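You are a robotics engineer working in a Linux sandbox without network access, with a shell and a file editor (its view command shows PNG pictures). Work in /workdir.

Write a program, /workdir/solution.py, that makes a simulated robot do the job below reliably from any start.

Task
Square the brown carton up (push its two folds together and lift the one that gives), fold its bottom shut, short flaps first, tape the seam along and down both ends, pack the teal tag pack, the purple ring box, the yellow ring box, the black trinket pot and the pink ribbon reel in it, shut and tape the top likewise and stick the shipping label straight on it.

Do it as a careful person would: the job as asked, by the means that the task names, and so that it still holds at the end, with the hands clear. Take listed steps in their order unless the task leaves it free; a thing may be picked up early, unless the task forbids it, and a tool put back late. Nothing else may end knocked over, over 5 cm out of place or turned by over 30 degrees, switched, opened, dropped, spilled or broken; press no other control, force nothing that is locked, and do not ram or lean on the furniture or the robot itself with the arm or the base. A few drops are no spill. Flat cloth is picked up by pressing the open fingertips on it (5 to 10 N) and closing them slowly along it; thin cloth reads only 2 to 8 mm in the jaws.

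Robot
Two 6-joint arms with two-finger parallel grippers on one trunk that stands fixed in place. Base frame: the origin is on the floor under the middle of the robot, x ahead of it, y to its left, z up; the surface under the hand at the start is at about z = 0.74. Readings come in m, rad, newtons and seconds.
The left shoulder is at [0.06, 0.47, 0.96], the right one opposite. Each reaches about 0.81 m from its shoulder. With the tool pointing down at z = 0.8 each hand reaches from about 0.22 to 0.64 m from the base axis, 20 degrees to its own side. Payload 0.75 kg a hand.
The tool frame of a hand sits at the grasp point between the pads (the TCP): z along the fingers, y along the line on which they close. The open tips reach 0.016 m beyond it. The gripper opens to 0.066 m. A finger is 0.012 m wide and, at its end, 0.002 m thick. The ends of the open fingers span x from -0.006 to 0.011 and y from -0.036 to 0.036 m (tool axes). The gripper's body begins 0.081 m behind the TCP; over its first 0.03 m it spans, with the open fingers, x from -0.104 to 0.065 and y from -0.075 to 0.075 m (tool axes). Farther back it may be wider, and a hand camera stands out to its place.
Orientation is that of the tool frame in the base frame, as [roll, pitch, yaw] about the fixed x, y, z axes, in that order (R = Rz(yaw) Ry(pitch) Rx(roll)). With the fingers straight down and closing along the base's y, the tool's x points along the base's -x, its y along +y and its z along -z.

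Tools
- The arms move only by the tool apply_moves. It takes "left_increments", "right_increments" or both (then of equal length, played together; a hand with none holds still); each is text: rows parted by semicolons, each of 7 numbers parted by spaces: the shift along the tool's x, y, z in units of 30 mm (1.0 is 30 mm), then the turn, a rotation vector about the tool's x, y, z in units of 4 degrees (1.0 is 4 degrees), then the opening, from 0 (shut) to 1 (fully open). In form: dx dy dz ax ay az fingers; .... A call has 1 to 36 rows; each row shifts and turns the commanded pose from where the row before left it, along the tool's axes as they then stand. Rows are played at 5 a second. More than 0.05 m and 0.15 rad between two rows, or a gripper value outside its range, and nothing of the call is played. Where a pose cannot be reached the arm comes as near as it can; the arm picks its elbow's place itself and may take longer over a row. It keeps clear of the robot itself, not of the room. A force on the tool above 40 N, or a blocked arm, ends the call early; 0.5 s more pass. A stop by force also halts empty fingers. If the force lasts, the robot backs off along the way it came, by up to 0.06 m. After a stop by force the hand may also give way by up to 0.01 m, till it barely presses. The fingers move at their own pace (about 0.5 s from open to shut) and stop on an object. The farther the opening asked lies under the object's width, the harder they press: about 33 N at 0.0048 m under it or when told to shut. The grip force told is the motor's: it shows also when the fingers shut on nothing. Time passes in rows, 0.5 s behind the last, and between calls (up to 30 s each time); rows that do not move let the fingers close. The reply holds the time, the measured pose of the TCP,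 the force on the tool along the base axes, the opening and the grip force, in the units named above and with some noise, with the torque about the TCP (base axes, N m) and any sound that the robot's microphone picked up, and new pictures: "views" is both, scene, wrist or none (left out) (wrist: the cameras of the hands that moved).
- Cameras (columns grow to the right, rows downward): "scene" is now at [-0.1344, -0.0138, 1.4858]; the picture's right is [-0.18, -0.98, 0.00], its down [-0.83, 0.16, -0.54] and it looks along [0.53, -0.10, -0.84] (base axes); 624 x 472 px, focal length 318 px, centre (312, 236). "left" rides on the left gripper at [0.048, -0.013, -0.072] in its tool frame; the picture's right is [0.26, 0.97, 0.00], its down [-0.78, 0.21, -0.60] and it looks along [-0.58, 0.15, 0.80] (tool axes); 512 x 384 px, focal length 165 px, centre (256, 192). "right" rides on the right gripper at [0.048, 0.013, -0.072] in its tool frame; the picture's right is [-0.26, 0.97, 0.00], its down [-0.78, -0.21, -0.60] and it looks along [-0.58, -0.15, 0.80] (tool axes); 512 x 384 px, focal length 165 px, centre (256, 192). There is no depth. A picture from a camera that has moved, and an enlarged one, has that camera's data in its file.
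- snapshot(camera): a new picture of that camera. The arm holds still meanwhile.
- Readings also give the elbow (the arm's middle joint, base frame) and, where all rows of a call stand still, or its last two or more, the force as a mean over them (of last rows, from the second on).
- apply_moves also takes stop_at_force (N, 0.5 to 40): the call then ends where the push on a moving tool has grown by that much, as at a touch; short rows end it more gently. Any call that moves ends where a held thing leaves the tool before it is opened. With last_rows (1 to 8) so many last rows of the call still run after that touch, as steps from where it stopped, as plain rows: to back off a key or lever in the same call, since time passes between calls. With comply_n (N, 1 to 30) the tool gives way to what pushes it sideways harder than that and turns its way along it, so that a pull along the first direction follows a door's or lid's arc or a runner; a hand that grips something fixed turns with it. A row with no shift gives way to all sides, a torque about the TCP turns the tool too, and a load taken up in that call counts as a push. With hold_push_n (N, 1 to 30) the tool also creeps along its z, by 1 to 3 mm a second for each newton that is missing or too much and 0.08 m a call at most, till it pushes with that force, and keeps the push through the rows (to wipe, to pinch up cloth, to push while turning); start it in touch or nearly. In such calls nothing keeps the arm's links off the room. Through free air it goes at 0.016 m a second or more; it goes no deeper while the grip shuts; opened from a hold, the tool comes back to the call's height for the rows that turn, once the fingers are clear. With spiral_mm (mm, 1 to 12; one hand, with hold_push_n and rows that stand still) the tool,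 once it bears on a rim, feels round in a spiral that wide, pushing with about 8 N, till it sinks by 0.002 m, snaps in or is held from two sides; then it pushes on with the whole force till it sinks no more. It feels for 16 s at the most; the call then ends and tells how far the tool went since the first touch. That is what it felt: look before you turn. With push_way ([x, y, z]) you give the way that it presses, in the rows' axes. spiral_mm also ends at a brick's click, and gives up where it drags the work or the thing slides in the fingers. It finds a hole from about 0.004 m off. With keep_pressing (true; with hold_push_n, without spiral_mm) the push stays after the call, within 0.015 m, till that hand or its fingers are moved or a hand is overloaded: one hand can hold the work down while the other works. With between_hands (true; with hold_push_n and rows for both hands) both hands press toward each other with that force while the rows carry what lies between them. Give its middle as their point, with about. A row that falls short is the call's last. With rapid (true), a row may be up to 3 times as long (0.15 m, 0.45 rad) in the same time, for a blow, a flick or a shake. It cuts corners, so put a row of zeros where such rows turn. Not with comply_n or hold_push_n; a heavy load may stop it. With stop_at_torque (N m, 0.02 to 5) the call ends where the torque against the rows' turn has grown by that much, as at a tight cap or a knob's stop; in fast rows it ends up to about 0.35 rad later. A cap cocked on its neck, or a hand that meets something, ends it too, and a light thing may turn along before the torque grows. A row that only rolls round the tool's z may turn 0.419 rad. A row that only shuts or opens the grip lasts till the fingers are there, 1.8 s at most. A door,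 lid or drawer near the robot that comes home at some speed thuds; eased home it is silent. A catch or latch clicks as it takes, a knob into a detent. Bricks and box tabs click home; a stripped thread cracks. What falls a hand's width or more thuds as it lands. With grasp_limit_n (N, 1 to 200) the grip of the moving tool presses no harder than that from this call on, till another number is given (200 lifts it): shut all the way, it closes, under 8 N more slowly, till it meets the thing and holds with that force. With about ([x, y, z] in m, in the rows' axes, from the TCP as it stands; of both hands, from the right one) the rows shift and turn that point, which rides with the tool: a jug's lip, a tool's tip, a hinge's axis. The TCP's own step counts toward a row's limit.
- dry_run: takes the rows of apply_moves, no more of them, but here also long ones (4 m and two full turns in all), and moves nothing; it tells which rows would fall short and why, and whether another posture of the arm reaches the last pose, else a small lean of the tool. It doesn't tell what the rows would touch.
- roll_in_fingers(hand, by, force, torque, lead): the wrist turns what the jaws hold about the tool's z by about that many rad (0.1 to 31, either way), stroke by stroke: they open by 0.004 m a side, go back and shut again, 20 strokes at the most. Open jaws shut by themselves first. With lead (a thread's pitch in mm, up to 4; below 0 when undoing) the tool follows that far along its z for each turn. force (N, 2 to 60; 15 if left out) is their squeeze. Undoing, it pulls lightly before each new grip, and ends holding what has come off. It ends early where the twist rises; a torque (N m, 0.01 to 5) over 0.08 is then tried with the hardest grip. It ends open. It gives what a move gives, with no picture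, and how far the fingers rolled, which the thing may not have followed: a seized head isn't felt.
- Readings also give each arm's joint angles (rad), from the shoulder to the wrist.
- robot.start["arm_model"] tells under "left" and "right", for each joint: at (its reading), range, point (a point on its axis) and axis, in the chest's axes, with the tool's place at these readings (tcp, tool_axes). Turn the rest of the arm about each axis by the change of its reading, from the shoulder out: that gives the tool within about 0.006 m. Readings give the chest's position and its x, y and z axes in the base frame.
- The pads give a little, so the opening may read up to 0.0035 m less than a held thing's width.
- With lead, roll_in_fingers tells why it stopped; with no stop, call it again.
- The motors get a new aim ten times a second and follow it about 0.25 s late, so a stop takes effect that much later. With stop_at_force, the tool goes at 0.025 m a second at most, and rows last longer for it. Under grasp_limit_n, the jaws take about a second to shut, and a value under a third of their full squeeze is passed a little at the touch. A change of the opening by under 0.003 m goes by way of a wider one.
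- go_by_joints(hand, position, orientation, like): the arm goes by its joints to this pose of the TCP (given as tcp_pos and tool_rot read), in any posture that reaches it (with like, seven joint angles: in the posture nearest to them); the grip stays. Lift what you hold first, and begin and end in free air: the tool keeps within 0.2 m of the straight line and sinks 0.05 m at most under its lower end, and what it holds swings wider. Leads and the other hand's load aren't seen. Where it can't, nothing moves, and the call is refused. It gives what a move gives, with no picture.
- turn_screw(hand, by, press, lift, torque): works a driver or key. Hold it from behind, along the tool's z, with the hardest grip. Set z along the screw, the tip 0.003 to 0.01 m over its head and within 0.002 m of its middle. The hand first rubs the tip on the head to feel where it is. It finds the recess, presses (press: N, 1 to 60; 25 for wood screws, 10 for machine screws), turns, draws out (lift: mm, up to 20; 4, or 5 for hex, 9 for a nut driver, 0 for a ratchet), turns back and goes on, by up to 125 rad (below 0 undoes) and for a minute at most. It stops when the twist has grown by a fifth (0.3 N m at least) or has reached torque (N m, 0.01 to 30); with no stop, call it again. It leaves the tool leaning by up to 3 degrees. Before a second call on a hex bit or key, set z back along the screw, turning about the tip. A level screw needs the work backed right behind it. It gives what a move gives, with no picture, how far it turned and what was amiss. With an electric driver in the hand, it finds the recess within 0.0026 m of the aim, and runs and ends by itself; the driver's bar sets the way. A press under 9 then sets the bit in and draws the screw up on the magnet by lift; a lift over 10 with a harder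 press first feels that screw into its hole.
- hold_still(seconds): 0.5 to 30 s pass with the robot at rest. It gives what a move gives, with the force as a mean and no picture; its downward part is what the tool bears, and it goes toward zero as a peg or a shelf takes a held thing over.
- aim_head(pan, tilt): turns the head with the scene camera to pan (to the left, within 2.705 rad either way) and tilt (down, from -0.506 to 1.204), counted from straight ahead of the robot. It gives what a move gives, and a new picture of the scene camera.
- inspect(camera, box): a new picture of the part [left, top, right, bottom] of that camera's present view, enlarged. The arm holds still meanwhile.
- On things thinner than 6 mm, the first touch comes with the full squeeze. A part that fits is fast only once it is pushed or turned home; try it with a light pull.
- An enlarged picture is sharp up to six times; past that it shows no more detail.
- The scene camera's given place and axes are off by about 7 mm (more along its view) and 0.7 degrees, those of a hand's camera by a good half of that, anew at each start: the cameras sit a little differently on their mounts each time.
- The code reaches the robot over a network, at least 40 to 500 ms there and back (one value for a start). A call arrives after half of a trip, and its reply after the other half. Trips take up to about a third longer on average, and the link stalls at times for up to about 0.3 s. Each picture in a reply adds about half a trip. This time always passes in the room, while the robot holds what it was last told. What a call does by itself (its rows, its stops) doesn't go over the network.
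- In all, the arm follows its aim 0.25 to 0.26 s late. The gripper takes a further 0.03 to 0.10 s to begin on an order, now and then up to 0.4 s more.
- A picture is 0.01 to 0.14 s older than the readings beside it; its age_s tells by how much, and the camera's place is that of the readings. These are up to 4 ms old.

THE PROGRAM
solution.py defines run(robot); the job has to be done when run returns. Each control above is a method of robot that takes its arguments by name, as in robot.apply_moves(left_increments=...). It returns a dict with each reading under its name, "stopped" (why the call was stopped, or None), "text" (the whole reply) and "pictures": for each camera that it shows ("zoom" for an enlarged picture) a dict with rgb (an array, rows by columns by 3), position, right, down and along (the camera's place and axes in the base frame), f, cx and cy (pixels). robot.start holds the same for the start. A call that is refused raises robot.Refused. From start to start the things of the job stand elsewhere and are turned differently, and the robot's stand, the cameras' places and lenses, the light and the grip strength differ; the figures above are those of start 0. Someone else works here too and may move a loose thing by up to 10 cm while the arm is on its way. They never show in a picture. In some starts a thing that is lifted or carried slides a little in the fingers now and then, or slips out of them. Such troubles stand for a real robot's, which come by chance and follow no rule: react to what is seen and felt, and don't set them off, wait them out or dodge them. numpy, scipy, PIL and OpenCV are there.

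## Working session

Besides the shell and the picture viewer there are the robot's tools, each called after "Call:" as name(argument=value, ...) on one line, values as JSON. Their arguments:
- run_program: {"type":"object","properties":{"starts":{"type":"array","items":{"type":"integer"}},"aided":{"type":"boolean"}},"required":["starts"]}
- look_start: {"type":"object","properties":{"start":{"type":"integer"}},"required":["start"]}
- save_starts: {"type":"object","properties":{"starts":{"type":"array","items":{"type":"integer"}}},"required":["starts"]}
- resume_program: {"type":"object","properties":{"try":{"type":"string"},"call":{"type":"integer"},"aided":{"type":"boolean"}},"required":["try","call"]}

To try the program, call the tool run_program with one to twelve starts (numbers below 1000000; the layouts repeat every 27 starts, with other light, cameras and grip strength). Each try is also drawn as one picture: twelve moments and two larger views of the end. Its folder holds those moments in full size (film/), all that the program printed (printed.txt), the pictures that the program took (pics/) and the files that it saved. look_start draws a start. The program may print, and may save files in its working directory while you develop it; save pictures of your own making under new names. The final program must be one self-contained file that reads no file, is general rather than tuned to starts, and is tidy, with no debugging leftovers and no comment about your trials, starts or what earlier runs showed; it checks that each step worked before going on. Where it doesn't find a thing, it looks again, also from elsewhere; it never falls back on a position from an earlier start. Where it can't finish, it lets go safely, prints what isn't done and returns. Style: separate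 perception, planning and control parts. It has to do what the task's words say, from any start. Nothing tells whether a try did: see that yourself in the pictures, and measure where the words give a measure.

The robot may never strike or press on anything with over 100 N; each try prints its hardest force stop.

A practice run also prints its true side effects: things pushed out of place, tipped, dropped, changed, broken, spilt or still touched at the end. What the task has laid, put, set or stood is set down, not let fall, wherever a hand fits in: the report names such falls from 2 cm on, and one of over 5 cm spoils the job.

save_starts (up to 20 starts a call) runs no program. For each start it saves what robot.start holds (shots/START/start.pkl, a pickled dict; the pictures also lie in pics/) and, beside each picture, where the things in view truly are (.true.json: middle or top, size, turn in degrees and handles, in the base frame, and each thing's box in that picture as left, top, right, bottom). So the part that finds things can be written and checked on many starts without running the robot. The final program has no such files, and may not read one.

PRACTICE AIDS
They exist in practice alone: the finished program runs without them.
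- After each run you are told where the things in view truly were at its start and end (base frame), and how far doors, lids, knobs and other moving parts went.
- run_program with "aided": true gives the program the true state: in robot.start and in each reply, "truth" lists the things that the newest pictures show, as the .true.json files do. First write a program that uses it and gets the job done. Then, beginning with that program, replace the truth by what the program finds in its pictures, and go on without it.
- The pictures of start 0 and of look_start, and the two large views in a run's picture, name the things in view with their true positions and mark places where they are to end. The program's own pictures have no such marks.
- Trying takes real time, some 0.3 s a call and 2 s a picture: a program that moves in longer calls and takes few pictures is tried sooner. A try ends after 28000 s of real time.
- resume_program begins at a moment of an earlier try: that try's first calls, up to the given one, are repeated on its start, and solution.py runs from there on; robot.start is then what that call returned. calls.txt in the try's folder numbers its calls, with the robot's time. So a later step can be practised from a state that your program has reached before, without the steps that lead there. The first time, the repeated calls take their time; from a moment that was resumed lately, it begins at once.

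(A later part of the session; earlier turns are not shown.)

```bash
cd /workdir && cat src/p_job.py
```

```text
# ======================================================================================
# The job
# ======================================================================================

def both(pose, hands=HANDS):
    return {hand: pose(hand) for hand in hands}


class Job:
    """Each step looks at the work and says whether it is done; if not, it takes the next action toward that."""

    def __init__(self, robot):
        self.driver = Driver(robot)
        self.eyes = Eyes(self.driver)
        self.carton = Carton('lying', 0.42, -0.12, rad(-90), 2)
        self.goods = {}  # by name, the frames of those that are not yet packed
        self.board = self.label = self.gun = self.places = None
        self.hold = None  # the gun's frame in the right hand's, while it is held
        self.taped = False

    def steps(self):
        packing = [('pack the ' + good.name, lambda good=good: self.pack(good), 8) for good in GOODS]
        return [('calibrate the cameras', self.calibrate, 3), ('find the things', self.survey, 2),
                ('square the carton up', self.square_up, 12), ('shut and tape the bottom', self.seal, 10),
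                ('turn the carton over', self.turn_over, 7), ('open the top', self.open_top, 7), *packing,
                ('shut and tape the top', self.seal, 10), ('stick the label on', self.stick_label, 4)]

    @property
    def closing(self):
        return self.places.closing[self.carton.stance]

    def persist(self, step, rounds):
        for _ in range(rounds):
            try:
                self.mark()  # DEV
                if step():
                    return True
            except Trouble as trouble:
                print('Trying again, as %s.' % trouble)
                self.withdraw()
        return False

    # ---- Getting out of the way, and looking ----

    def park(self, hands=HANDS):
        self.driver.glide(both(lambda hand: PARKED * MIRROR[hand], hands))

    def clear_off(self, hands=HANDS):
        """Draw the hands back along their fingers, lift them over the work and park them."""
        def way(hand):
            arm = self.driver.arms[hand]
            if np.abs(arm.posture - PARKED * MIRROR[hand]).max() < 0.1:
                return [arm.posture]
            back = arm.model.carried(arm.posture, -0.05 * arm.aim.R[:, 2])
            return [back, arm.model.carried(back, max(0, 1.02 - arm.model.tool(back).p[2]) * Z), PARKED * MIRROR[hand]]

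        self.driver.glide(both(way, hands))

    def withdraw(self):
        """Let go of everything and park."""
        for _ in range(3):
            try:
                if self.hold is not None:
                    self.clear_off(['left'])
                    self.put_gun_back()
                for hand, arm in self.driver.arms.items():
                    if arm.opening < 0.03:
                        self.driver.grip(hand, min(OPEN, max(0.035, arm.width + 0.012)))
                return self.clear_off()
            except Trouble as trouble:
                print('Withdrawing again, as %s.' % trouble)

    def views(self, point, radius, hands=HANDS):
        """Pictures of a place: as things stand, then with the free hands out of the way, then from those hands."""
        yield self.eyes.zoom(point, radius)
        if hands:
            self.clear_off(hands)
        yield self.eyes.zoom(point, radius + 0.05)
        for hand in hands:
            self.driver.glide({hand: SURVEY[2 if SIDE[hand] * point[1] < 0.3 else 0] * MIRROR[hand]})
            picture = self.eyes.look(hand)
            self.park([hand])
            yield picture

    def see(self, thing, centre, reach, hands=HANDS):
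        floor = self.floor if isinstance(thing, Good) else lambda point: TABLE
        for picture in self.views(vec(*centre[:2], TABLE + thing.height), reach + 0.06, hands):
            frame, quality = thing.find(picture, centre, reach, floor)
            if quality > 0.4:
                return frame
        raise Trouble('the %s is not to be seen' % thing.name)

    def floor(self, point):
        on_board = self.board is None or np.all(np.abs(self.board.local(point)[:2]) < BOARD_HALF[:2])
        return TABLE + BOARD_HEIGHT * on_board

    def see_carton(self, *others, free=HANDS):
        """Look for the carton as it is expected, then farther around and also as the others."""
        expected = self.carton
        found, quality = find_carton(self.eyes.zoom(expected.mouth.p, 0.2), [expected], 0.03, rad(10))
        if quality < 0.48:
            for picture in self.views(expected.walls.p, 0.3, free):
                found, quality = find_carton(picture, [expected, *others], 0.16, rad(45))
                if quality > 0.4:
                    found, quality = max((found, quality), find_carton(self.eyes.zoom(found.mouth.p, 0.2), [found], 0.01, 0.05),
                                         key=lambda result: result[1])
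                if quality > 0.45:
                    break
            else:
                raise Trouble('the carton is not to be seen')
        self.carton = found
        self.told(found, quality)  # DEV
        return found

    def confirm_carton(self):
        """With the hands about to touch the carton, make sure that it's still where it was seen."""
        now = carton_now(self.eyes.zoom(self.carton.mouth.p, 0.27), self.carton)
        if not now.is_at(self.carton.place, 0.012, 5):
            self.carton = now
            raise Trouble('the carton is no longer where it was seen')

    def calibrate(self):
        self.eyes.aim_head(-0.12, 0.88)
        shots = []
        for posture in SURVEY:
            self.driver.glide(both(lambda hand: posture * MIRROR[hand]))
            self.driver.call('hold_still', seconds=0.5)
            shots += [self.eyes.raw(hand) for hand in HANDS]
        self.park()
        for point, radius in (((0.7, -0.1, 0.87), 0.17), ((0.47, 0.17, 0.77), 0.17), ((0.45, -0.3, 0.76), 0.22)):
            shots.append(self.eyes.raw('scene', self.eyes.box_around(vec(*point), radius)))
        return self.eyes.learn(shots) < 0.012

    def survey(self):
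        self.goods = {good.name: self.see(good, vec(0.42, 0.16, 0), 0.18) for good in GOODS}
        middle = np.mean([frame.p for frame in self.goods.values()], 0)
        for picture in self.views(middle, 0.2):
            board, quality = fit_rigid(Edges(picture), BOARD, level(*middle[:2], 0), 0.05, math.pi / 2)
            if quality > 0.45:
                self.board, self.places = board, Places(board)
                self.label = self.see(LABEL, vec(0.62, 0.15, 0), 0.16)
                self.gun = self.see(GUN, vec(0.5, -0.5, 0), 0.2)
                return True
        raise Trouble('the board is not to be seen')

    # ---- Squaring the carton up ----

    def square_up(self):
        other = Carton('upended', *self.places.shearing.p[:2], 0, 35) if self.carton.stance == 'lying' else \
            Carton('lying', 0, 0, 0, 30).at(self.places.flat)
        carton = self.see_carton(other)
        if carton.stance == 'upended':
            if abs(carton.shear - 90) < 7:
                return True
            self.pinch()
            self.shear()
        elif carton.shear > 23 and carton.is_at(self.places.flat.shifted(0.04 * X), 0.06, 20):
            self.stand_up()
            self.see_carton(free=[])
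            self.pinch(['left'])
            self.shear()
        elif carton.shear > 9 and carton.is_at(self.places.flat, 0.05, 20):
            self.squeeze()
        elif not carton.is_at(self.places.flat, 0.02, 8) or not self.eyes.calibration.touches:
            self.drag()
        elif carton.far > -12:
            self.bend_flap()
        else:
            self.lift_fold()
        return False

    def drag(self):
        """Slide the flat carton to the work place under the finger tips; their height on it refines the calibration."""
        d, start, goal = self.driver, self.carton.place, self.places.flat
        leans = drag_leans(start, goal)
        if 'right' not in leans:
            raise Trouble('the carton is out of reach')
        if 'left' not in leans:
            goal = start.shifted(goal.at(DRAG_SPOTS['left']) - start.at(DRAG_SPOTS['left']))

        def tips(sheet, up=0.0):
            return both(lambda hand: drag_pose(sheet, hand, leans[hand], up), leans)

        d.glide({hand: [tips(start, 0.12)[hand], tips(start, 0.04)[hand]] for hand in leans}, opening=SHUT)
        self.confirm_carton()
        press = both(lambda hand: -9 * Z)
        d.go(tips(start, 0.012), speed=0.08)
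        d.move(tips(start), speed=0.05)
        d.move(tips(start), push=press)
        ends = both(lambda hand: goal.at(start.local(d.arms[hand].pose.p)), leans)
        aims = tips(goal)
        for _ in range(3):
            d.move(aims, push=press, speed=0.05, rest=1)
            print('  short', [((ends[h] - d.arms[h].pose.p) * 1000).round() for h in leans])  # DEV
            aims = both(lambda hand: aims[hand].shifted((ends[hand] - d.arms[hand].pose.p) * (1, 1, 0)), leans)
        d.move(tips(goal), push=press, speed=0.05, rest=1)
        self.show('dragged', leans)  # DEV
        touches = both(lambda hand: (d.arms[hand].read_joints, lowest_spot(d.arms[hand].pose.R), goal.at(DRAG_SPOTS[hand])[2]), leans)
        print('  touch', {h: round(1000 * (d.arms[h].pose.at(t[1])[2] - t[2]), 1) for h, t in touches.items()}, leans)  # DEV
        d.go(tips(goal, 0.05))
        self.carton = self.carton.at(goal)
        if self.carton.shear < 7:
            self.eyes.calibration.touches.update(touches)
            self.eyes.refit()

    def slip_under_flap(self):
        """Feel with the right hand's lower finger for the gap between the two layers of flaps."""
        d, sheet = self.driver, self.carton.place
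        for up in (0, 0.0015, -0.0015, 0.003):
            for radius in (0.085, 0.08):
                d.go({'right': flap_scoop(sheet, radius, up=up)}, speed=0.04, rest=1)
            d.move({'right': flap_scoop(sheet, 0.064, up=up)}, speed=0.025, rest=1)
            self.show('under %s' % up, ['right'])  # DEV
            if (d.right.aim.p - d.right.pose.p) @ sheet.R[:, 1] < 0.007:
                return
        raise Trouble('the finger does not get under the flap')

    def bend_flap(self):
        """Bend the upper left flap up, so that the one under it can be held down."""
        d, sheet = self.driver, self.carton.place
        d.glide({'left': wall_pin(sheet, -0.09, 0.13), 'right': flap_scoop(sheet, 0.09, up=0.1, x=0.05)}, opening={'left': 0.04, 'right': OPEN})
        d.go({'left': wall_pin(sheet, -0.025, 0.04), 'right': flap_scoop(sheet, 0.09, up=0.054)})
        self.confirm_carton()
        d.go({'left': wall_pin(sheet, -0.025, 0.016), 'right': flap_scoop(sheet, 0.09, up=0.014)}, speed=0.08)
        d.move({'left': wall_pin(sheet, -0.025, 0)}, speed=0.05)
        d.move({'left': wall_pin(sheet, -0.025, 0)}, push={'left': -14 * Z})
        self.slip_under_flap()
        d.move({'right': [flap_scoop(sheet, 0.06, angle) for angle in (8, 25, 45, 60)]}, speed=0.05, rest=5)
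        d.move({'right': [flap_scoop(sheet, 0.06, 45), flap_scoop(sheet, 0.065, 25), flap_scoop(sheet, 0.1, 10)]}, speed=0.05)
        d.go({'left': wall_pin(sheet, -0.04, 0.11), 'right': flap_scoop(sheet, 0.095, up=0.1, x=0.2)})
        self.carton = self.carton.but(far=-20)

    def lift_fold(self):
        """Hold the lower layer down and lift the right fold, which gives, out of the dead flat."""
        d, sheet = self.driver, self.carton.place
        d.glide({'left': [flap_pin(sheet, -0.135, 0.12), flap_pin(sheet, -0.135, 0.05)],
                 'right': [fold_scoop(sheet, 0.16, up=0.12), fold_scoop(sheet, 0.162, up=0.05)]},
                opening={'left': SHUT, 'right': OPEN})
        self.confirm_carton()
        d.go({'left': flap_pin(sheet, -0.135, 0.012), 'right': fold_scoop(sheet, 0.162, up=0.012)}, speed=0.06)
        d.go({'left': flap_pin(sheet, -0.128, 0.004), 'right': fold_scoop(sheet, 0.162, up=0.004)}, speed=0.04)
        d.move({'left': [flap_pin(sheet, -0.11, 0.004), flap_pin(sheet, -0.11, 0)]}, speed=0.04)
        d.move({'left': flap_pin(sheet, -0.11, 0)}, push={'left': -16 * Z})
        d.go({'right': fold_scoop(sheet, 0.16)}, speed=0.03, rest=1)
        d.move({'right': fold_scoop(sheet, 0.145)}, speed=0.04)
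        self.show('under', ['right'])  # DEV
        arc = ((0.145, 5), (0.143, 10), (0.139, 20), (0.136, 35), (0.136, 50))
        d.move({'right': [fold_scoop(sheet, *spot) for spot in arc]}, speed=0.05)
        self.show('lifted')  # DEV
        d.move({'right': [fold_scoop(sheet, 0.136, angle) for angle in (35, 20)]}, speed=0.05)
        d.move({'right': [fold_scoop(sheet, 0.14, 8), fold_scoop(sheet, 0.17, up=0.027, lean=35)]}, speed=0.06)
        d.go({'left': [flap_pin(sheet, -0.14, 0.012), flap_pin(sheet, -0.14, 0.1)], 'right': fold_scoop(sheet, 0.19, up=0.09, lean=10)})
        self.carton = self.carton.but(shear=16)

    def squeeze(self):
        """Push the two folds together until the carton is square, and let it spring back."""
        d, sheet, rest = self.driver, self.carton.place, self.carton.shear
        pushes = {'left': left_fold_push, 'right': right_fold_push}

        def push(hand, shear):
            return pushes[hand](sheet.shifted(np.interp(shear, (30, 60), (0, 1)) * self.places.slide), shear)

        d.glide({'left': [left_fold_push(sheet, rest, 0.013, 0.12), left_fold_push(sheet, rest, 0.013, 0.05)],
                 'right': [right_fold_push(sheet, rest, 0.015).shifted(up * Z) for up in (0.09, 0.05)]}, opening={'left': SHUT, 'right': 0.044})
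        self.confirm_carton()
        d.go({'left': left_fold_push(sheet, rest, 0.01, 0.001), 'right': right_fold_push(sheet, rest, 0.012)}, speed=0.05)
        for force, shears in ((3, [rest]), (5, [rest + 5, 30, 45]), (2, [60, 75, 84] + [84] * 8 + [75, 60, 45]), (0, [30])):
            d.move(both(lambda hand: [push(hand, shear) for shear in shears]),
                   speed=0.06, push=both(lambda hand: SIDE[hand] * force * sheet.R[:, 0]))
        aside = right_fold_push(sheet, 30, 0.02)
        d.go({'left': [left_fold_push(sheet, 30, 0.01, 0.008), left_fold_push(sheet, 30, 0.015, 0.15)], 'right': [aside, aside.shifted(0.08 * Z)]})
        self.carton = self.carton.but(shear=31)

    def stand_up(self):
        """Take the lying carton by its upper long flap and stand it on its top flaps. The hand keeps its hold."""
        d, carton = self.driver, self.carton
        grip = flap_grip(carton, 'right', 0, 33).shifted(0.002 * Z)
        before = grip.shifted(0.004 * Z - 0.037 * carton.place.R[:, 1])
        d.glide({'left': PARKED * MIRROR['left'], 'right': before.shifted(0.07 * Z)}, opening=0.05)
        self.confirm_carton()
        d.go({'right': before})
        d.go({'right': grip}, speed=0.05)
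        spot = carton.mouth.local(grip.p)
        d.move({'right': [(Pose(tipped(carton, tilt).at(spot), grip.R), opening)
                          for tilt, opening in ((4, 0.03), (9, 0.016), (14, 0.007), (16, SHUT))]}, speed=0.08, rest=2)
< truncated lines 286-441 >
...(right=90)
        d.go({'left': [long_flap_push(mouth, 'left', 70), long_flap_push(mouth, 'left', 45), long_flap_push(mouth, 'left', 35, up=0.035),
                       long_flap_push(mouth, 'left', 35, up=0.035).shifted(-0.07 * X)]})
        d.glide({'left': d.left.nearest(straddle(mouth, 0.07))})
        d.move({'left': straddle(mouth, 0)}, speed=0.06)
        d.move({'left': straddle(mouth, 0)}, push={'left': -22 * Z})
        d.go({'right': long_flap_push(mouth, 'right', 90, 0.05, 0.06)})
        self.park(['right'])
        self.show('straddled', ['left'])  # DEV
        picture = self.eyes.zoom(mouth.p, 0.2)
        self.carton = carton_now(picture, self.carton.but(shear=90))
        self.told(self.carton, 0)  # DEV
        if d.left.lag > 0.012 or find_carton(picture, [self.carton], 0.005, 0.02)[0].right < 75:
            raise Trouble('the long flaps do not stay shut')

    def gun_posture(self):
        grip = self.gun @ GUN_LYING @ GUN_GRIP
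        postures = [q for q in ARMS['right'].postures(grip) if ARMS['right'].margin(q) > 0]
        if not postures:
            raise Trouble('the tape gun is out of reach')
        return min(postures, key=lambda q: abs(q[3]))

    def take_gun(self):
        """Pick the gun up by its handle, with the wrist stiff as it's nearly straight, and see how it sits in the hand."""
        d, model = self.driver, ARMS['right']
        self.gun = self.see(GUN, self.gun.p, 0.12, ['right'])
        for _ in range(4):
            q = self.gun_posture()
            d.glide({'right': [model.carried(q, vec(-0.02, 0, 0.13)), model.carried(q, vec(-0.01, 0, 0.05))]}, opening=OPEN)
            now, quality = GUN.find(self.eyes.look('right'), self.gun.p, 0.12)
            if quality < 0.4 or now.gap(self.gun)[0] < 0.012 and now.gap(self.gun)[1] < rad(8):
                d.glide({'right': q}, speed=0.06)
                if 0.018 < d.grip('right', SHUT) < 0.027:
                    break
                d.grip('right', OPEN)
            self.clear_off(['right'])
            self.gun = self.see(GUN, self.gun.p, 0.12, ['right'])
        else:
            raise Trouble('the tape gun cannot be gripped')
        self.hold = GUN_HELD.inv()
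        d.right.carry(GUN_WEIGHT, self.hold.at(GUN_CENTRE), self.hold.p)
        d.glide({'right': [model.carried(q, 0.05 * Z), model.carried(q, 0.15 * Z)]}, speed=0.08)
        shown = gun_pose(self.carton.place, 0.03, 0.23, 15).shifted(-0.2 * Y)
        d.glide({'right': shown @ self.hold.inv()})
        hold, quality = gun_in_hand(self.eyes.zoom(shown.at(-0.1, 0.03, 0), 0.2), d.right.pose, self.hold)
        self.told_gun(hold, quality)  # DEV
        if quality < 0.3 or not 0.018 < d.right.width < 0.027:
            raise Trouble('the tape gun does not sit right in the hand')
        self.hold = hold

    def roll(self, x, z, lean, press=(0, 0), speed=0.03, **options):
        """Take the gun's roller to (x, z) from the mouth, pressing along these two. Says whether tape was drawn off."""
        d, mouth = self.driver, self.carton.mouth
        d.move({'right': gun_pose(mouth, x, z, lean) @ self.hold.inv()}, speed=speed,
               push={'right': mouth.R @ vec(press[0], 0, press[1])}, **options)
        self.told_roll(x, z, lean, press)  # DEV
        return 'rip' in d.heard

    def stroke(self, start, end, press):
        """Lay tape from one (x, z, lean) to the next; where none is heard to come, go over it again, pressing harder."""
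        for more in (1, 1.25, 1.5):
            force = more * np.array(press)
            if more > 1:
                self.roll(*start, force)
            if self.roll(*end, force):
                return
        raise Trouble('the tape does not stick')

    def tape(self):
        """Lay one strip up the far wall, along the seam and down the near wall, and cut it there."""
        d, mouth, top, wall = self.driver, self.carton.mouth, TAPE_TOP, TAPE_WALL
        d.go({'right': [(gun_pose(mouth, 0.15, 0.05, 5) @ self.hold.inv()).shifted(-0.1 * Y), gun_pose(mouth, 0.15, 0.03, 2) @ self.hold.inv()]})
        d.go({'right': gun_pose(mouth, 0.14, -0.05, 0) @ self.hold.inv()}, speed=0.06)
        self.roll(wall, -0.05, 0)
        self.roll(wall, -0.05, 0, (-6.5, 0), rest=2)
        self.stroke((wall, -0.05, 0), (wall, -0.03, 0), (-6.5, 0))
        self.stroke((wall, -0.03, 0), (wall, -0.004, 0), (-6.5, 0))
        for spot in ((wall + 0.003, 0, 0), (wall + 0.001, top + 0.01, 2), (0.095, top + 0.01, 2)):
            self.roll(*spot)
        self.roll(0.095, top, 2, (0, -8), rest=1)
        self.roll(0.112, top, 2, (0, -8))
        self.tape_seam()
        self.roll(-0.135, 0.008, 52, (-2, -4))
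        self.roll(-0.13, -0.003, 57)
        self.roll(-wall, -0.003, 57, (6, 0))
        self.stroke((-wall, -0.003, 57), (-wall, -0.025, 57), (6, -1))
        self.roll(-wall, -0.048, 57, (6, -1))
        for lean in (48, 42, 37, 33):
            self.roll(-wall, -0.048, lean, (4, 0))
            if 'snap' in d.heard:
                break
        self.roll(-0.15, -0.05, 45)
        self.roll(-0.165, -0.03, 52)
        d.go({'right': (gun_pose(mouth, -0.165, -0.01, 55) @ self.hold.inv()).shifted(-0.08 * Y)}, speed=0.05)
        self.taped = True
        self.clear_off(['left'])

    def tape_seam(self):
        """Draw the roller along the top, the left hand making way and then holding the carton from behind it."""
        d, mouth = self.driver, self.carton.mouth
        turning = leaning_spot(mouth, self.hold)
        print('  turning', turning)  # DEV
        last = (0.112, TAPE_TOP, 2)
        stops = [x for x in (0.085, 0.058, 0.03, 0.005, -0.02, -0.045, -0.07, -0.098) if abs(x - turning) > 0.012]
        holder = 'straddle'
        for x in sorted([*stops, turning], reverse=True):
            if holder == 'straddle' and x < 0.02:
                d.go({'left': [straddle(mouth, 0.05), straddle(mouth, 0.07).shifted(vec(-0.03, 0.12, 0))]})
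                holder = None
            if holder is None and last[0] < -0.03:
                d.glide({'left': d.left.nearest(top_pin(mouth, 0.07).shifted(0.05 * Y))})
                d.go({'left': top_pin(mouth, 0.02)})
                d.move({'left': top_pin(mouth, 0)}, speed=0.04, push={'left': -20 * Z})
                holder = 'pin'
            lean = np.interp(x, (turning, 0.112), (20, 2)) if x >= turning else max(45, 55 - 150 * (turning - x))
            self.stroke(last, (x, TAPE_TOP, lean), (-2, -8))
            last = (x, TAPE_TOP, lean)
            if x == turning:
                last = (x, TAPE_TOP, 55)
                self.roll(*last, (0, -7))
        self.roll(-0.125, TAPE_TOP, 49, (-2, -8))

    def put_gun_back(self):
        d, model = self.driver, ARMS['right']
        if d.right.width > 0.015:
            aside = (gun_pose(self.carton.place, -0.12, 0.245, 52) @ self.hold.inv()).p - 0.15 * Y
            risen = model.carried(d.right.posture, max(0, aside[2] - d.right.aim.p[2]) * Z)
            q = self.gun_posture()
            d.glide({'right': [risen, model.carried(risen, min(0, aside[1] - d.right.aim.p[1]) * Y),
                               model.carried(q, 0.17 * Z), model.carried(q, 0.04 * Z)]})
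            d.glide({'right': model.carried(q, 0.001 * Z)}, speed=0.04)
        self.hold = None
        d.right.carry()
        d.grip('right', 0.05)
        self.clear_off(['right'])

    # ---- Turning the carton over and packing it ----

    def turn_over(self):
        shut = self.carton.but(left=90, near=90, right=90, far=90)
        stances = [shut.but(stance='upended'), shut.but(stance='on end'), Carton('upright', shut.x, shut.y, shut.yaw)]
        carton = self.see_carton(*(other for other in stances if other.stance != shut.stance))
        if carton.stance == 'upright':
            return True
        if carton.stance == 'upended':
            self.flip(stances[1], 0 * Z, -50, 60, 0.06)
        else:
            self.flip(stances[2], vec(-0.025, 0, 0.03), -65, 52, 0.03)
        return False

    def flip(self, goal, spot, pitch, lean, lift):
        """Clasp the carton at a spot off its middle, lift it and pitch it away by a quarter turn, to stand as the goal."""
        d, goal = self.driver, goal.at(self.places.closing[goal.stance])
        start, end = (Pose(carton.walls.p, carton.place.R) for carton in (self.carton, goal))

        def hands(frame, angle, gap=0.0):
            return both(lambda hand: clasp(frame @ Pose(turn(Y, rad(angle)) @ spot), hand, pitch + angle, gap, lean))

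        def aloft(angle):
            between = start.toward(end, angle / 90)
            return Pose((*between.p[:2], start.p[2] + lift), between.R)

        beside = hands(start, 0, 0.04)
        swing = [hands(aloft(angle), angle) for angle in range(15, 91, 15)]
        d.glide(both(lambda hand: [ARMS[hand].start_for([beside[hand].shifted(up * (Z + 0.5 * SIDE[hand] * Y)), *(poses[hand] for poses in swing)])
                                   for up in (0.1, 0)]), opening=OPEN)
        self.confirm_carton()
        press = both(lambda hand: -7 * SIDE[hand] * start.R[:, 1])
        d.go(hands(start, 0, 0.012))
        d.move(hands(start, 0), speed=0.04)
        d.move(hands(start, 0), push=press, rest=1)
        d.move(hands(aloft(0), 0), push=press, speed=0.08)
        d.move(both(lambda hand: [poses[hand] for poses in swing]), push=press)
        self.carton = goal
        d.move(hands(end.shifted(0.002 * Z), 90), push=press, speed=0.06, rest=1)
        d.go(hands(end, 90, 0.03), speed=0.08)
        d.go({hand: pose.shifted(0.12 * Z) for hand, pose in hands(end, 90, 0.05).items()})
        self.clear_off()

    def open_top(self):
        carton = self.see_carton()
        if max(carton.near, carton.far) > -15 and carton.is_at(self.closing, 0.025, 8):
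            self.spread_short_flaps()
        elif max(carton.near, carton.far) > -15:
            self.pinch()
            self.set_down(self.closing, 0.006)
        elif max(carton.left, carton.right) > -38:
            self.pinch()
            self.splay(self.places.packing, left=106)
            self.clear_off()
        else:
            return True
        return False

    def spread_short_flaps(self):
        d, mouth = self.driver, self.carton.mouth.shifted(-0.002 * Z)

        def push(hand, angle, out=0.0, up=0.0):
            return short_flap_push(mouth, hand, angle, -1, 24, out, up)

        d.glide(both(lambda hand: push(hand, 0, -0.017, 0.065)), opening=SHUT)
        self.confirm_carton()
        d.go(both(lambda hand: push(hand, 0, -0.017)))
        d.move(both(lambda hand: [push(hand, angle) for angle in (0, -20, -40, -60, -75)]), speed=0.08, rest=5)
        d.move(both(lambda hand: [push(hand, angle) for angle in (-55, -35, -15)]), speed=0.08)
        d.go(both(lambda hand: push(hand, 0, up=0.075)))
        self.carton = self.carton.but(near=-28, far=-32)
        self.clear_off()

    def pack(self, good):
        """The right hand packs; what it cannot take from where it stands, the left hand sets before it."""
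        frame = self.goods[good.name] = self.see(good, self.goods[good.name].p, 0.13)
        carton = self.see_carton()
        if not carton.is_at(self.places.packing, 0.03, 10):
            self.pinch()
            self.set_down(self.places.packing, 0.006)
            self.clear_off()
            return False
        others = [other.body.placed(self.goods[other.name]) for other in GOODS if other is not good and other.name in self.goods]
        obstacles = sum(others, BASE_PLATE + FEEDER.placed(self.label) + carton.figure)
        lean = math.copysign(15, SLOTS[good.name][1])
        pick = best_pick('right', good, frame, {lean: way_into(carton, good, lean)}, obstacles)
        if pick:
            return self.put_in(good, *pick)
        for relay in self.places.relays:
            if relay.gap(frame)[0] > 0.02 and obstacles.distance(good.body.placed(relay).lines[:, 0]) > 0.015:
                ways = {lean: [over(nip(relay, good, lean), distance) for distance in (0.09, 0.02, 0)] for lean in (-17, -25, -38, -50)}
                pick = best_pick('left', good, frame, ways, obstacles)
                if pick:
                    self.hand_on(good, *pick)
                    self.goods[good.name] = relay
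                    return False
        raise Trouble('no hand can get at the %s' % good.name)

    def take(self, hand, good, grip, then):
        """Grip the good, after a last look from just over it, and draw it up."""
        d, model, frame = self.driver, ARMS[hand], self.goods[good.name]
        q = model.start_for([over(grip, 0.09), grip, *then])
        d.glide({hand: [model.carried(q, 0.08 * Z), q]}, opening=good.opening)
        d.go({hand: over(grip, 0.05)})
        now, quality = good.find(self.eyes.look(hand), frame.p, 0.03, self.floor)
        if quality < 0.35 or now.gap(frame)[0] > 0.01:
            raise Trouble('the %s is no longer where it was seen' % good.name)
        d.go({hand: grip}, speed=0.06)
        d.grip(hand, SHUT)
        self.check_grip(hand, good)
        d.go({hand: over(grip, 0.09)})
        self.check_grip(hand, good)

    def check_grip(self, hand, good):
        if not -0.007 < self.driver.arms[hand].width - good.width < 0.003:
            raise Trouble('the %s is not in the fingers' % good.name)

    def hand_on(self, good, grip, way):
        d = self.driver
        self.take('left', good, grip, way)
        d.go({'left': way[:2]})
        d.move({'left': way[2]}, speed=0.05)
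        d.grip('left', OPEN)
        d.go({'left': way[0]})
        self.clear_off(['left'])

    def put_in(self, good, grip, way):
        d, model = self.driver, ARMS['right']
        self.take('right', good, grip, [])
        d.glide({'right': [model.carried(d.right.posture, (way[0].p[2] - d.right.aim.p[2]) * Z), model.start_for(way)]})
        self.check_grip('right', good)
        d.go({'right': way[1]})
        d.move({'right': way[2:]}, speed=0.05)
        self.show('set', ['right'])  # DEV
        self.goods[good.name] = self.carton.place
        d.grip('right', d.right.width + 0.009)
        d.go({'right': way[1]})
        slot = self.carton.place.at(*SLOTS[good.name][:2], 0)
        inside, quality = good.find(self.eyes.look('right'), slot, 0.02, lambda point: TABLE + 0.008)
        d.go({'right': way[0]})
        self.park(['right'])
        if quality < 0.35:
            raise Trouble('the %s is not seen in the carton' % good.name)
        del self.goods[good.name]
        return True

    # ---- The label ----

    def stick_label(self):
        return True


def run(robot):
    job = Job(robot)
    steps = job.steps()
    for k, (name, step, rounds) in enumerate(steps):
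        if not job.persist(step, rounds):
            print('Not done: %s.' % '; '.join(name for name, _, _ in steps[k:]))
            break
    else:
        print('The carton is packed, taped and labelled.')
    job.withdraw()
```

```bash
cd /workdir && sed -n 284,445p src/p_job.py
```

```text
        d.move({'right': [(Pose(tipped(carton, tilt).at(spot), grip.R), opening)
                          for tilt, opening in ((4, 0.03), (9, 0.016), (14, 0.007), (16, SHUT))]}, speed=0.08, rest=2)
        self.check_pinch(['right'])
        held = carton.mouth.inv() @ flap_grip(carton, 'right', 3)
        path = [mouth @ held for mouth in raising(carton, self.places.shearing)]
        d.move({'right': path}, speed=0.1, rest=3)
        self.show('hanging', ['right'])  # DEV
        d.move({'right': path[-1].shifted(-0.028 * Z)}, speed=0.05)
        self.carton = Carton('upended', 0, 0, 0, carton.shear + 4, far=carton.far).at(self.places.shearing)
        d.move({'right': path[-1].shifted(-0.007 * Z)}, speed=0.05)

    def pinch(self, hands=HANDS):
        """Take hold of the standing carton's long flaps."""
        d, carton = self.driver, self.carton
        rests = both(lambda hand: -getattr(carton, hand))

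        def way(hand, lean):
            grip = flap_grip(carton, hand, rests[hand] + 4, lean)
            out = carton.mouth.R @ vec(0, SIDE[hand] * sin(rests[hand]), cos(rests[hand]))
            return [grip.shifted(0.06 * out + 0.04 * Z + 0.04 * SIDE[hand] * Y), grip.shifted(0.055 * out), grip.shifted(0.04 * out), grip]

        def least_lean(hand):
            leans = max(28, rests[hand] + 3) + vec(0, 8, 16, 24)
            return next((lean for lean in leans if ARMS[hand].reaches(way(hand, lean))), leans[-1])

        leans = both(least_lean)
        ways = both(lambda hand: way(hand, leans[hand]), hands)
        d.glide({hand: poses[:2] for hand, poses in ways.items()}, opening=0.05)
        self.confirm_carton()
        d.go({hand: poses[2] for hand, poses in ways.items()})
        d.go({hand: poses[3] for hand, poses in ways.items()}, speed=0.06)

        def closing(hand):
            splays = np.interp((0.4, 0.68, 0.92, 1), (0, 1), (rests[hand], leans[hand] - 3))
            if hand not in hands:
                return [flap_grip(carton, hand, splay) for splay in splays]
            return [(flap_grip(carton, hand, splay, leans[hand]), opening) for splay, opening in zip(splays, (0.03, 0.015, 0.006, SHUT))]

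        d.move(both(closing), rest=2)
        self.check_pinch(HANDS)
        self.carton = carton.but(left=3 - leans['left'], right=3 - leans['right'])

    def check_pinch(self, hands):
        print('  pinch', [round(self.driver.arms[hand].width * 1000, 1) for hand in hands])  # DEV
        if not all(0.0008 < self.driver.arms[hand].width < 0.008 for hand in hands):
            raise Trouble('a flap is not in the fingers')

    def shape(self, *stages, up=0.004, **options):
        """With both long flaps pinched, take the carton through the given stages, a little off the table."""
        self.driver.move(both(lambda hand: [flap_grip(stage, hand, -getattr(stage, hand)).shifted(up * Z) for stage in stages]), **options)
        self.carton = stages[-1]

    def shear(self):
        """Shear the pinched carton well past square, as it springs back, and bring it to the closing place."""
        carton = self.carton.but(left=-25, right=-25).at(self.places.shearing)
        peak = 152 if carton.shear < 90 else 70
        self.shape(*(carton.but(shear=shear) for shear in np.linspace(carton.shear, peak, 8)), speed=0.05, rest=12)
        self.shape(*(carton.but(shear=shear) for shear in np.linspace(peak, 90, 5)), speed=0.05)
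        self.splay(self.closing)

    def splay(self, place, left=72, right=102):
        """Bend the pinched long flaps outward, so that they stay out of the way, and leave the carton at the place."""
        start, up = self.carton, 0.09 if self.carton.stance == 'upright' else 0.004
        self.shape(start, up=up, speed=0.08)
        self.shape(start.at(self.closing), up=up, speed=0.06)
        self.shape(*(self.carton.but(left=start.left - share * (left + start.left), right=start.right - share * (right + start.right))
                     for share in np.linspace(0.2, 1, 5)), up=up, rest=12)
        eased = self.carton.but(left=-0.53 * left - 2, right=-0.53 * right - 4)
        self.shape(eased.but(left=(eased.left - left) / 2, right=(eased.right - right) / 2), eased, up=up)
        self.set_down(place, min(up, 0.03))

    def set_down(self, place, up):
        """Carry the pinched carton to the place and let go."""
        d, carton = self.driver, self.carton.at(place)
        self.shape(carton, up=up, speed=0.1)
        self.shape(carton, up=0.001, speed=0.06)
        d.move(both(lambda hand: (d.arms[hand].aim, 0.04)), rest=2)
        d.go(both(lambda hand: d.arms[hand].aim.backed(0.06)))

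    # ---- Shutting and taping ----

    def seal(self):
        carton = self.see_carton()
        if self.taped and min(carton.left, carton.right) > 80:
            self.taped = False
            shares = tape_cover(self.eyes.zoom(carton.walls.p, 0.13), carton.mouth)
            print('  cover', shares)  # DEV
            if min(shares) > 0.9:
                return True
            print('The tape has gaps; taping again.')
        if max(carton.left, carton.right) < 20:
            if carton.left > -15 or carton.right > -35:
                self.pinch()
                self.splay(self.closing)
                return False
            if not carton.is_at(self.closing, 0.025, 8):
                self.pinch()
                self.set_down(self.closing, 0.006)
                return False
            if min(carton.near, carton.far) < 52:
                self.crease_short_flaps()
                return False
        self.fold()
        self.take_gun()
        self.tape()
        self.put_gun_back()
        return False

    def crease_short_flaps(self):
        """Fold the short flaps far in, so that they stay half shut."""
        d, mouth = self.driver, self.carton.mouth
        starts = {'left': min(0, self.carton.near), 'right': min(0, self.carton.far)}

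        def push(hand, angle, out=0.0, up=0.0):
            return short_flap_push(mouth, hand, angle, 1, np.interp(angle, (0, 60, 135), (32, 23, 15)), out, up)

        d.glide(both(lambda hand: [push(hand, starts[hand], 0.028, 0.05).shifted(back * (Z + SIDE[hand] * Y)) for back in (0.05, 0)]), opening=SHUT)
        self.confirm_carton()
        d.go(both(lambda hand: push(hand, starts[hand], 0.028)))
        d.move(both(lambda hand: [push(hand, angle) for angle in (starts[hand], 0, 20, 40, 60, 80, 100, 115, 127)]), speed=0.08, rest=15)
        d.move(both(lambda hand: [push(hand, angle) for angle in (105, 85, 65, 45)]), speed=0.08)
        d.go(both(lambda hand: push(hand, 20, up=0.055)))
        self.carton = self.carton.but(near=62, far=62)
        self.clear_off()

    def fold(self):
        """Shut the short flaps, then the long ones, and leave the left hand holding them down."""
        d, carton, mouth = self.driver, self.carton, self.carton.mouth
        starts = both(lambda hand: min(55, getattr(carton, hand) - 12))
        outside = both(lambda hand: [long_flap_push(mouth, hand, starts[hand], 0.04, 0.09), long_flap_push(mouth, hand, starts[hand], 0.03)])

        def close(hand, force):
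            d.move({hand: [long_flap_push(mouth, hand, angle) for angle in np.linspace(starts[hand], 82, 8)]}, speed=0.06)
            d.move({hand: long_flap_push(mouth, hand, 90)}, speed=0.06, push={hand: -force * Z})
            self.show('closed', [hand])  # DEV
            if d.arms[hand].lag > 0.015:
                raise Trouble('the %s flap does not go down' % hand)

        if carton.left < 35:
            d.glide({'left': outside['left'], 'right': [wedge(mouth, 0.11), wedge(mouth, 0.06)]}, opening=OPEN)
            self.confirm_carton()
            d.go({'left': outside['left'][1], 'right': wedge(mouth, 0.035)})
            d.move({'right': (wedge(mouth, -0.003), 0.06)}, speed=0.04)
            for up, opening in ((-0.005, 0.06), (-0.016, 0.053), (-0.028, 0.047)):
                d.move({'right': (wedge(mouth, up), opening)}, speed=0.03, rest=1, push={'right': -8 * Z})
            self.show('wedged', ['right'])  # DEV
            close('left', 14)
            d.grip('right', 0.02)
            d.go({'right': wedge(mouth, 0.1)})
        else:
            d.glide({'left': outside['left']}, opening=OPEN)
            self.confirm_carton()
            close('left', 14)
        self.carton = carton.but(left=90, near=95, far=95)
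        d.glide({'right': outside['right']}, opening=OPEN)
        d.go({'right': outside['right'][1]})
        close('right', 12)
        self.carton = self.carton.but(right=90)
        d.go({'left': [long_flap_push(mouth, 'left', 70), long_flap_push(mouth, 'left', 45), long_flap_push(mouth, 'left', 35, up=0.035),
                       long_flap_push(mouth, 'left', 35, up=0.035).shifted(-0.07 * X)]})
        d.glide({'left': d.left.nearest(straddle(mouth, 0.07))})
        d.move({'left': straddle(mouth, 0)}, speed=0.06)
```

```bash
cd /workdir && cat src/m_plan.py
```

```text
# ======================================================================================
# Planning: where the hands have to be (angles in degrees)
# ======================================================================================

SIDE = {'left': 1, 'right': -1}
TIP = 0.016  # from the TCP to the finger tips
MIRROR = {'right': vec(1, 1, 1, 1, 1, 1), 'left': vec(-1, 1, 1, -1, 1, -1)}
PARKED = vec(-0.25, -0.70, 2.25, 0, 1.5, -0.25)
SURVEY = [vec(0.70, 0.30, 1.55, 0.0, 1.05, 0.15), vec(0.90, 0.35, 1.60, -0.83, 1.40, -0.05),
          vec(1.28, 0.08, 1.95, -0.80, 1.35, 0.72), vec(1.33, -0.10, 2.10, -0.90, 1.12, 2.30),
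          vec(0.55, -0.22, 2.36, -0.80, 0.45, 0.90), vec(-0.07, -0.62, 2.44, 0.78, 1.10, -0.30)]


def leaning(lean, toward, roll):
    """Tool axes with the fingers leaning from straight down toward a bearing; unrolled, they close in that plane."""
    way = heading(rad(toward))
    fingers = way * sin(lean) - Z * cos(lean)
    return tool_axes(fingers, turn(fingers, rad(roll)) @ (way * cos(lean) + Z * sin(lean)))


def tip_at(point, axes, x=0.0025, y=0.0):
    """The tool pose that puts the spot (x, y) of the finger tips at the point."""
    return Pose(point - axes @ vec(x, y, TIP), axes)


def lowest_at(point, axes, opening=SHUT):
    """The tool pose that puts the lowest edge of the finger tips at the point."""
    return Pose(point - axes @ lowest_spot(axes, opening), axes)


def lowest_spot(axes, opening=SHUT):
    corners = np.array([(x, side * (opening / 2 + 0.002), TIP) for x in (-0.006, 0.008) for side in (-1, 1)])
    heights = corners @ axes[2]
    return corners[heights < heights.min() + 0.001].mean(0)


class Places:
    """Where the work is done: clear of the board on the left, yet in reach of the left hand."""

    def __init__(self, board):
        edge = min(board.at(BOARD_HALF * (a, b, 0))[1] for a in (-1, 1) for b in (-1, 1))
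        self.flat = level(0.445, min(-0.06, edge - 0.145), rad(-90))
        self.slide = vec(np.clip(edge - 0.035, -0.05, 0), min(0, edge - 0.205 - self.flat.p[1]), 0)  # gives the left hand room to lean over
        self.closing = {stance: level(x, min(-0.10, edge - 0.097), 0) for stance, x in (('upended', 0.365), ('on end', 0.375), ('upright', 0.385))}
        self.shearing = self.closing['upended'].shifted(0.045 * X)
        self.relays = [level(x, min(-0.02, edge - 0.05), 0) for x in (0.32, 0.39)]
        self.packing = level(0.365, self.relays[0].p[1] - 0.237, 0)


# ---- The lying carton. `sheet` is its place: x toward the right fold, y toward the top flaps. ----

DRAG_SPOTS = {'left': vec(-0.06, 0, 0.0085), 'right': vec(0.11, 0, 0.012)}  # on its upper face


def drag_pose(sheet, hand, lean, up=0.0):
    return lowest_at(sheet.at(DRAG_SPOTS[hand]) + up * Z, leaning(lean, -60 * SIDE[hand], -90 * (hand == 'left')))


def drag_leans(start, goal):
    """For each hand that can drag the carton from the start to the goal, the least lean with which it can."""
    leans = {}
    for hand, options in (('left', (28, 36, 44)), ('right', (15, 25, 35))):
        for lean in reversed(options):
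            if ARMS[hand].reaches([drag_pose(sheet, hand, lean, up) for sheet in (start, goal) for up in (0.12, 0)]):
                leans[hand] = lean
    return leans


def wall_pin(sheet, x, up):
    """The left hand on the upper left wall."""
    return sheet @ lowest_at(vec(x, 0.008, 0.009 + up), leaning(48, 25, -90), 0.04)


def flap_scoop(sheet, radius, angle=0, up=0.0, x=0.015):
    """The right hand's lower finger under the upper left flap, on an arc about its crease."""
    return sheet @ tip_at(vec(x, -0.045 - radius * cos(angle), 0.006 + radius * sin(angle) + up), leaning(45, 102, 0), y=-OPEN / 2)


def flap_pin(sheet, y, up):
    """The left hand on the lower flap, under the bent one."""
    return sheet @ lowest_at(vec(-0.04, y, 0.003 + up), leaning(40, 60, -90))


def fold_scoop(sheet, radius, angle=0, up=0.0, lean=None):
    """The right hand's lower finger under the right fold, on an arc about the crease that it hinges on."""
    axes = leaning(min(55, 32 + angle / 2) if lean is None else lean, 180, 0)
    return sheet @ tip_at(vec(0.11 + radius * cos(angle), -0.04, 0.003 + radius * sin(angle) + up), axes, y=-OPEN / 2)


def left_fold_push(sheet, shear, gap=0.0, up=0.0):
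    """The left hand's shut fingers against the left fold, leaning away as the wall comes up."""
    share = np.interp(shear, (30, 60), (0, 1))
    return sheet @ lowest_at(vec(-0.112 - gap, -0.015, 0.002 + up), turn(X, rad(12 - 10 * share)) @ leaning(14 + 21 * share, 0, -90))


def right_fold_push(sheet, shear, gap=0.0):
    """The right hand's fingers against the right fold, reaching a little below it."""
    axes = leaning(max(0, 10 - shear / 6), 180, 90)
    fold = vec(0.113 + 2 * HALF_WIDTH * cos(shear) + gap, -0.015, 0.005 + 2 * HALF_WIDTH * sin(shear))
    return sheet @ Pose(fold - axes @ vec(0.0144, 0, -0.002), axes)


def tipped(carton, tilt):
    """The mouth of the lying carton when it's tilted up about its far edge."""
    return carton.mouth.turned(carton.place.R[:, 0], -rad(tilt), carton.place.at(0, 0.12, 0))


def raising(carton, place):
    """The mouth's frames on the way from lying to hanging 0.03 m over the place."""
    frames, start = [], carton.walls.p
    for share in np.linspace(0.2, 1, 5):
        mouth = tipped(carton, 15 + 75 * share).turned(Z, wrap(place.yaw - carton.walls.yaw) * math.sin(1.2 * share) / math.sin(1.2))
        middle = start + (place.p - start) * vec(share, share ** 3, 0) - 0.02 * math.sin(math.pi * share) * Y
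        frames.append(mouth.shifted((middle - mouth.at(-MOUTH.p)) * (1, 1, 0) + min(0.03, 0.05 * share) * Z))
    return frames


# ---- The standing carton. `mouth` is its frame amid the upper creases. ----

def flap_grip(carton, hand, splay, lean=None):
    """The hand pinching its side's long flap, which is splayed outward; the fingers lean as much or as given."""
    side = SIDE[hand]
    slant, along = (0, 0) if hand == 'right' else (0, -0.04) if carton.stance == 'upright' else (18, -0.02)
    flap, back = (vec(0, side * sin(angle), cos(angle)) for angle in (splay, splay if lean is None else lean))
    crease = side * (HALF_WIDTH * heading(rad(carton.shear)) + CARD / 2 * Y) + along * X
    return carton.mouth @ Pose(crease + 0.046 * flap, tool_axes(X * sin(slant) - back * cos(slant), np.cross(back, X)))


def short_flap_push(mouth, hand, angle, face, lean, out=0.0, up=0.0):
    """Shut finger tips on the near (left hand) or the far short flap; face is 1 for its outside, -1 for its inside."""
    end = -SIDE[hand]
    spot = vec(end * (0.111 + out - 0.055 * sin(angle) + face * 0.005 * cos(angle)), 0,
               up + 0.055 * cos(angle) + face * 0.005 * sin(angle))
    return mouth @ tip_at(spot, tool_axes(vec(0, end * sin(lean), -cos(lean)), -end * X), x=0.001)


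def long_flap_push(mouth, hand, angle, out=0.0, up=0.0):
    """Open finger tips on the outside of the hand's long flap."""
    side = SIDE[hand]
    spot = vec(0, side * (0.0755 + out - 0.058 * sin(angle) + 0.004 * cos(angle)), up + 0.058 * cos(angle) + 0.004 * sin(angle))
    return mouth @ tip_at(spot, leaning(np.interp(angle, (55, 90), (70, 52)), -90 * side, -90), x=0.004)


def wedge(mouth, up):
    """The right hand between the edges of the short flaps, in the half that the left flap doesn't cover."""
    return mouth @ tip_at(vec(0, -0.035, up), leaning(10, 90, 90))


def straddle(mouth, up):
    """The left hand with a finger on each long flap, near the robot's end."""
    return mouth @ lowest_at(vec(-0.075, 0, 0.005 + up), leaning(45, -45, -90), OPEN)


def top_pin(mouth, up):
    """The left hand on the left flap, beside the tape."""
    return mouth @ lowest_at(vec(0.05, 0.045, 0.004 + up), leaning(58, -90, -90), OPEN)


def clasp(middle, hand, pitch, gap=0.0, lean=60):
    """Open finger tips on a long wall, turned about the line through both hands."""
    side = SIDE[hand]
    return middle @ tip_at(side * (0.0785 + gap) * Y, leaning(lean, -90 * side, -90), x=0.008).turned(Y, rad(pitch), 0 * Z)


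# ---- The tape gun ----

GUN_GRIP = Pose((-0.183, 0.033, -0.007), tool_axes(vec(cos(58), 0, -sin(58)), Y))
GUN_HELD = Pose((-0.182, 0.033, -0.005), tool_axes(vec(cos(55.3), 0, -sin(55.3)), Y))  # the grip once the gun hangs in it
GUN_WEIGHT, GUN_CENTRE = 5.0, vec(-0.125, 0.045, 0)
TAPE_TOP, TAPE_WALL = 0.0155, 0.1245  # where the roller's axis runs, from the mouth


def gun_pose(mouth, x, z, lean):
    """The gun over the seam with its roller at (x, z), its handle leaning from upright toward the robot."""
    forward, axis = vec(sin(lean), 0, -cos(lean)), -Y
    return mouth @ Pose((x, 0, z), np.column_stack([forward, np.cross(axis, forward), axis]))


def leaning_spot(mouth, hold):
    """Where on the seam the gun can be leant back by bending the wrist straight through, with no swing of its rolls."""
    def least_bend(x):
        postures = [ARMS['right'].solve(gun_pose(mouth, x, TAPE_TOP, lean) @ hold.inv()) for lean in range(20, 56)]
        return min(1 if q is None else abs(q[4]) for q in postures)

    return min(np.arange(-0.09, 0.031, 0.005), key=least_bend)


# ---- The goods ----

# In the carton: x, y, and the tilt toward the end wall that keeps the gripper's body inside.
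SLOTS = {'teal tag pack': (0.0, 0.027, 0), 'purple ring box': (-0.058, 0.038, 9), 'yellow ring box': (-0.054, -0.041, 6),
         'black trinket pot': (0.058, 0.038, 9), 'pink ribbon reel': (0.042, -0.042, 4)}
BASE_PLATE = Figure.block(vec(-0.3, -1, 0.5), vec(0.178, 1, 0.833))


def hand_outline(opening):
    """Points on the fingers, the rail and the two cameras, in the tool's frame."""
    fingers = [(x * (0.008 + 0.021 * t), side * (opening / 2 + thick * (0.002 + 0.024 * t)), TIP - 0.068 * t)
               for t in np.linspace(0, 1, 8) for x in (-1, 0, 1) for side in (-1, 1) for thick in (0, 1)]
    blocks = (((-0.025, 0.025), (-0.076, 0.076), (-0.1, -0.075)), ((-0.12, -0.07), (-0.021, 0.021), (-0.135, -0.093)),
              ((0.04, 0.062), (-0.022, 0.022), (-0.097, -0.072)))
    lattices = [np.meshgrid(*(np.linspace(low, high, 2 + int((high - low) / 0.014)) for low, high in block)) for block in blocks]
    return np.concatenate([fingers, *(np.stack(lattice, -1).reshape(-1, 3) for lattice in lattices)])


def nip(frame, good, lean):
    """The hand on a good, leaning toward the frame's y, with the big camera on the upper side."""
    return frame @ tip_at((good.height - 0.016) * Z, leaning(abs(lean), math.copysign(90, lean), -90), x=0.001)


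def over(grip, distance):
    """Where the hand comes from for a grip: from straight above, or along its fingers if they lean much."""
    return grip.backed(distance) if grip.R[2, 2] > -cos(20) else grip.shifted(distance * Z)


def best_pick(hand, good, frame, ways, obstacles):
    """The roomiest grip on the good from which the hand can go on by one of {lean: poses}: (grip, poses), or None."""
    outline, options = hand_outline(good.opening), []
    for lean, way in ways.items():
        for angle in good.turns if ARMS[hand].reaches(way) else []:
            grip = nip(frame.turned(Z, rad(angle)), good, lean)
            poses = [over(grip, distance) for distance in (0.09, 0.06, 0.04, 0.02, 0)]
            points = np.concatenate([pose.at(outline) for pose in poses])
            room = min(obstacles.distance(points), points[:, 2].min() - TABLE + 0.005) if ARMS[hand].reaches(poses) else 0
            if room > 0.003:
                options.append((min(room, 0.014) - 0.0001 * abs(lean) - 0.002 * grip.gap(way[-1])[1], grip, way))
    return max(options, key=lambda option: option[0])[1:] if options else None


def way_into(carton, good, lean):
    """The right hand's poses from over the carton down to the good's slot in it."""
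    x, y, tilt = SLOTS[good.name]
    slot = carton.place @ Pose((x, y, 0.011 + 0.025 * sin(tilt)), turn(Y, -np.sign(x) * rad(tilt)))
    rise = carton.place.R @ vec(-0.2 * np.sign(x), -0.08 * np.sign(y), 1)
    return [nip(slot, good, lean).shifted(up * rise) for up in (0.18, 0.06, 0.03, 0)]
```

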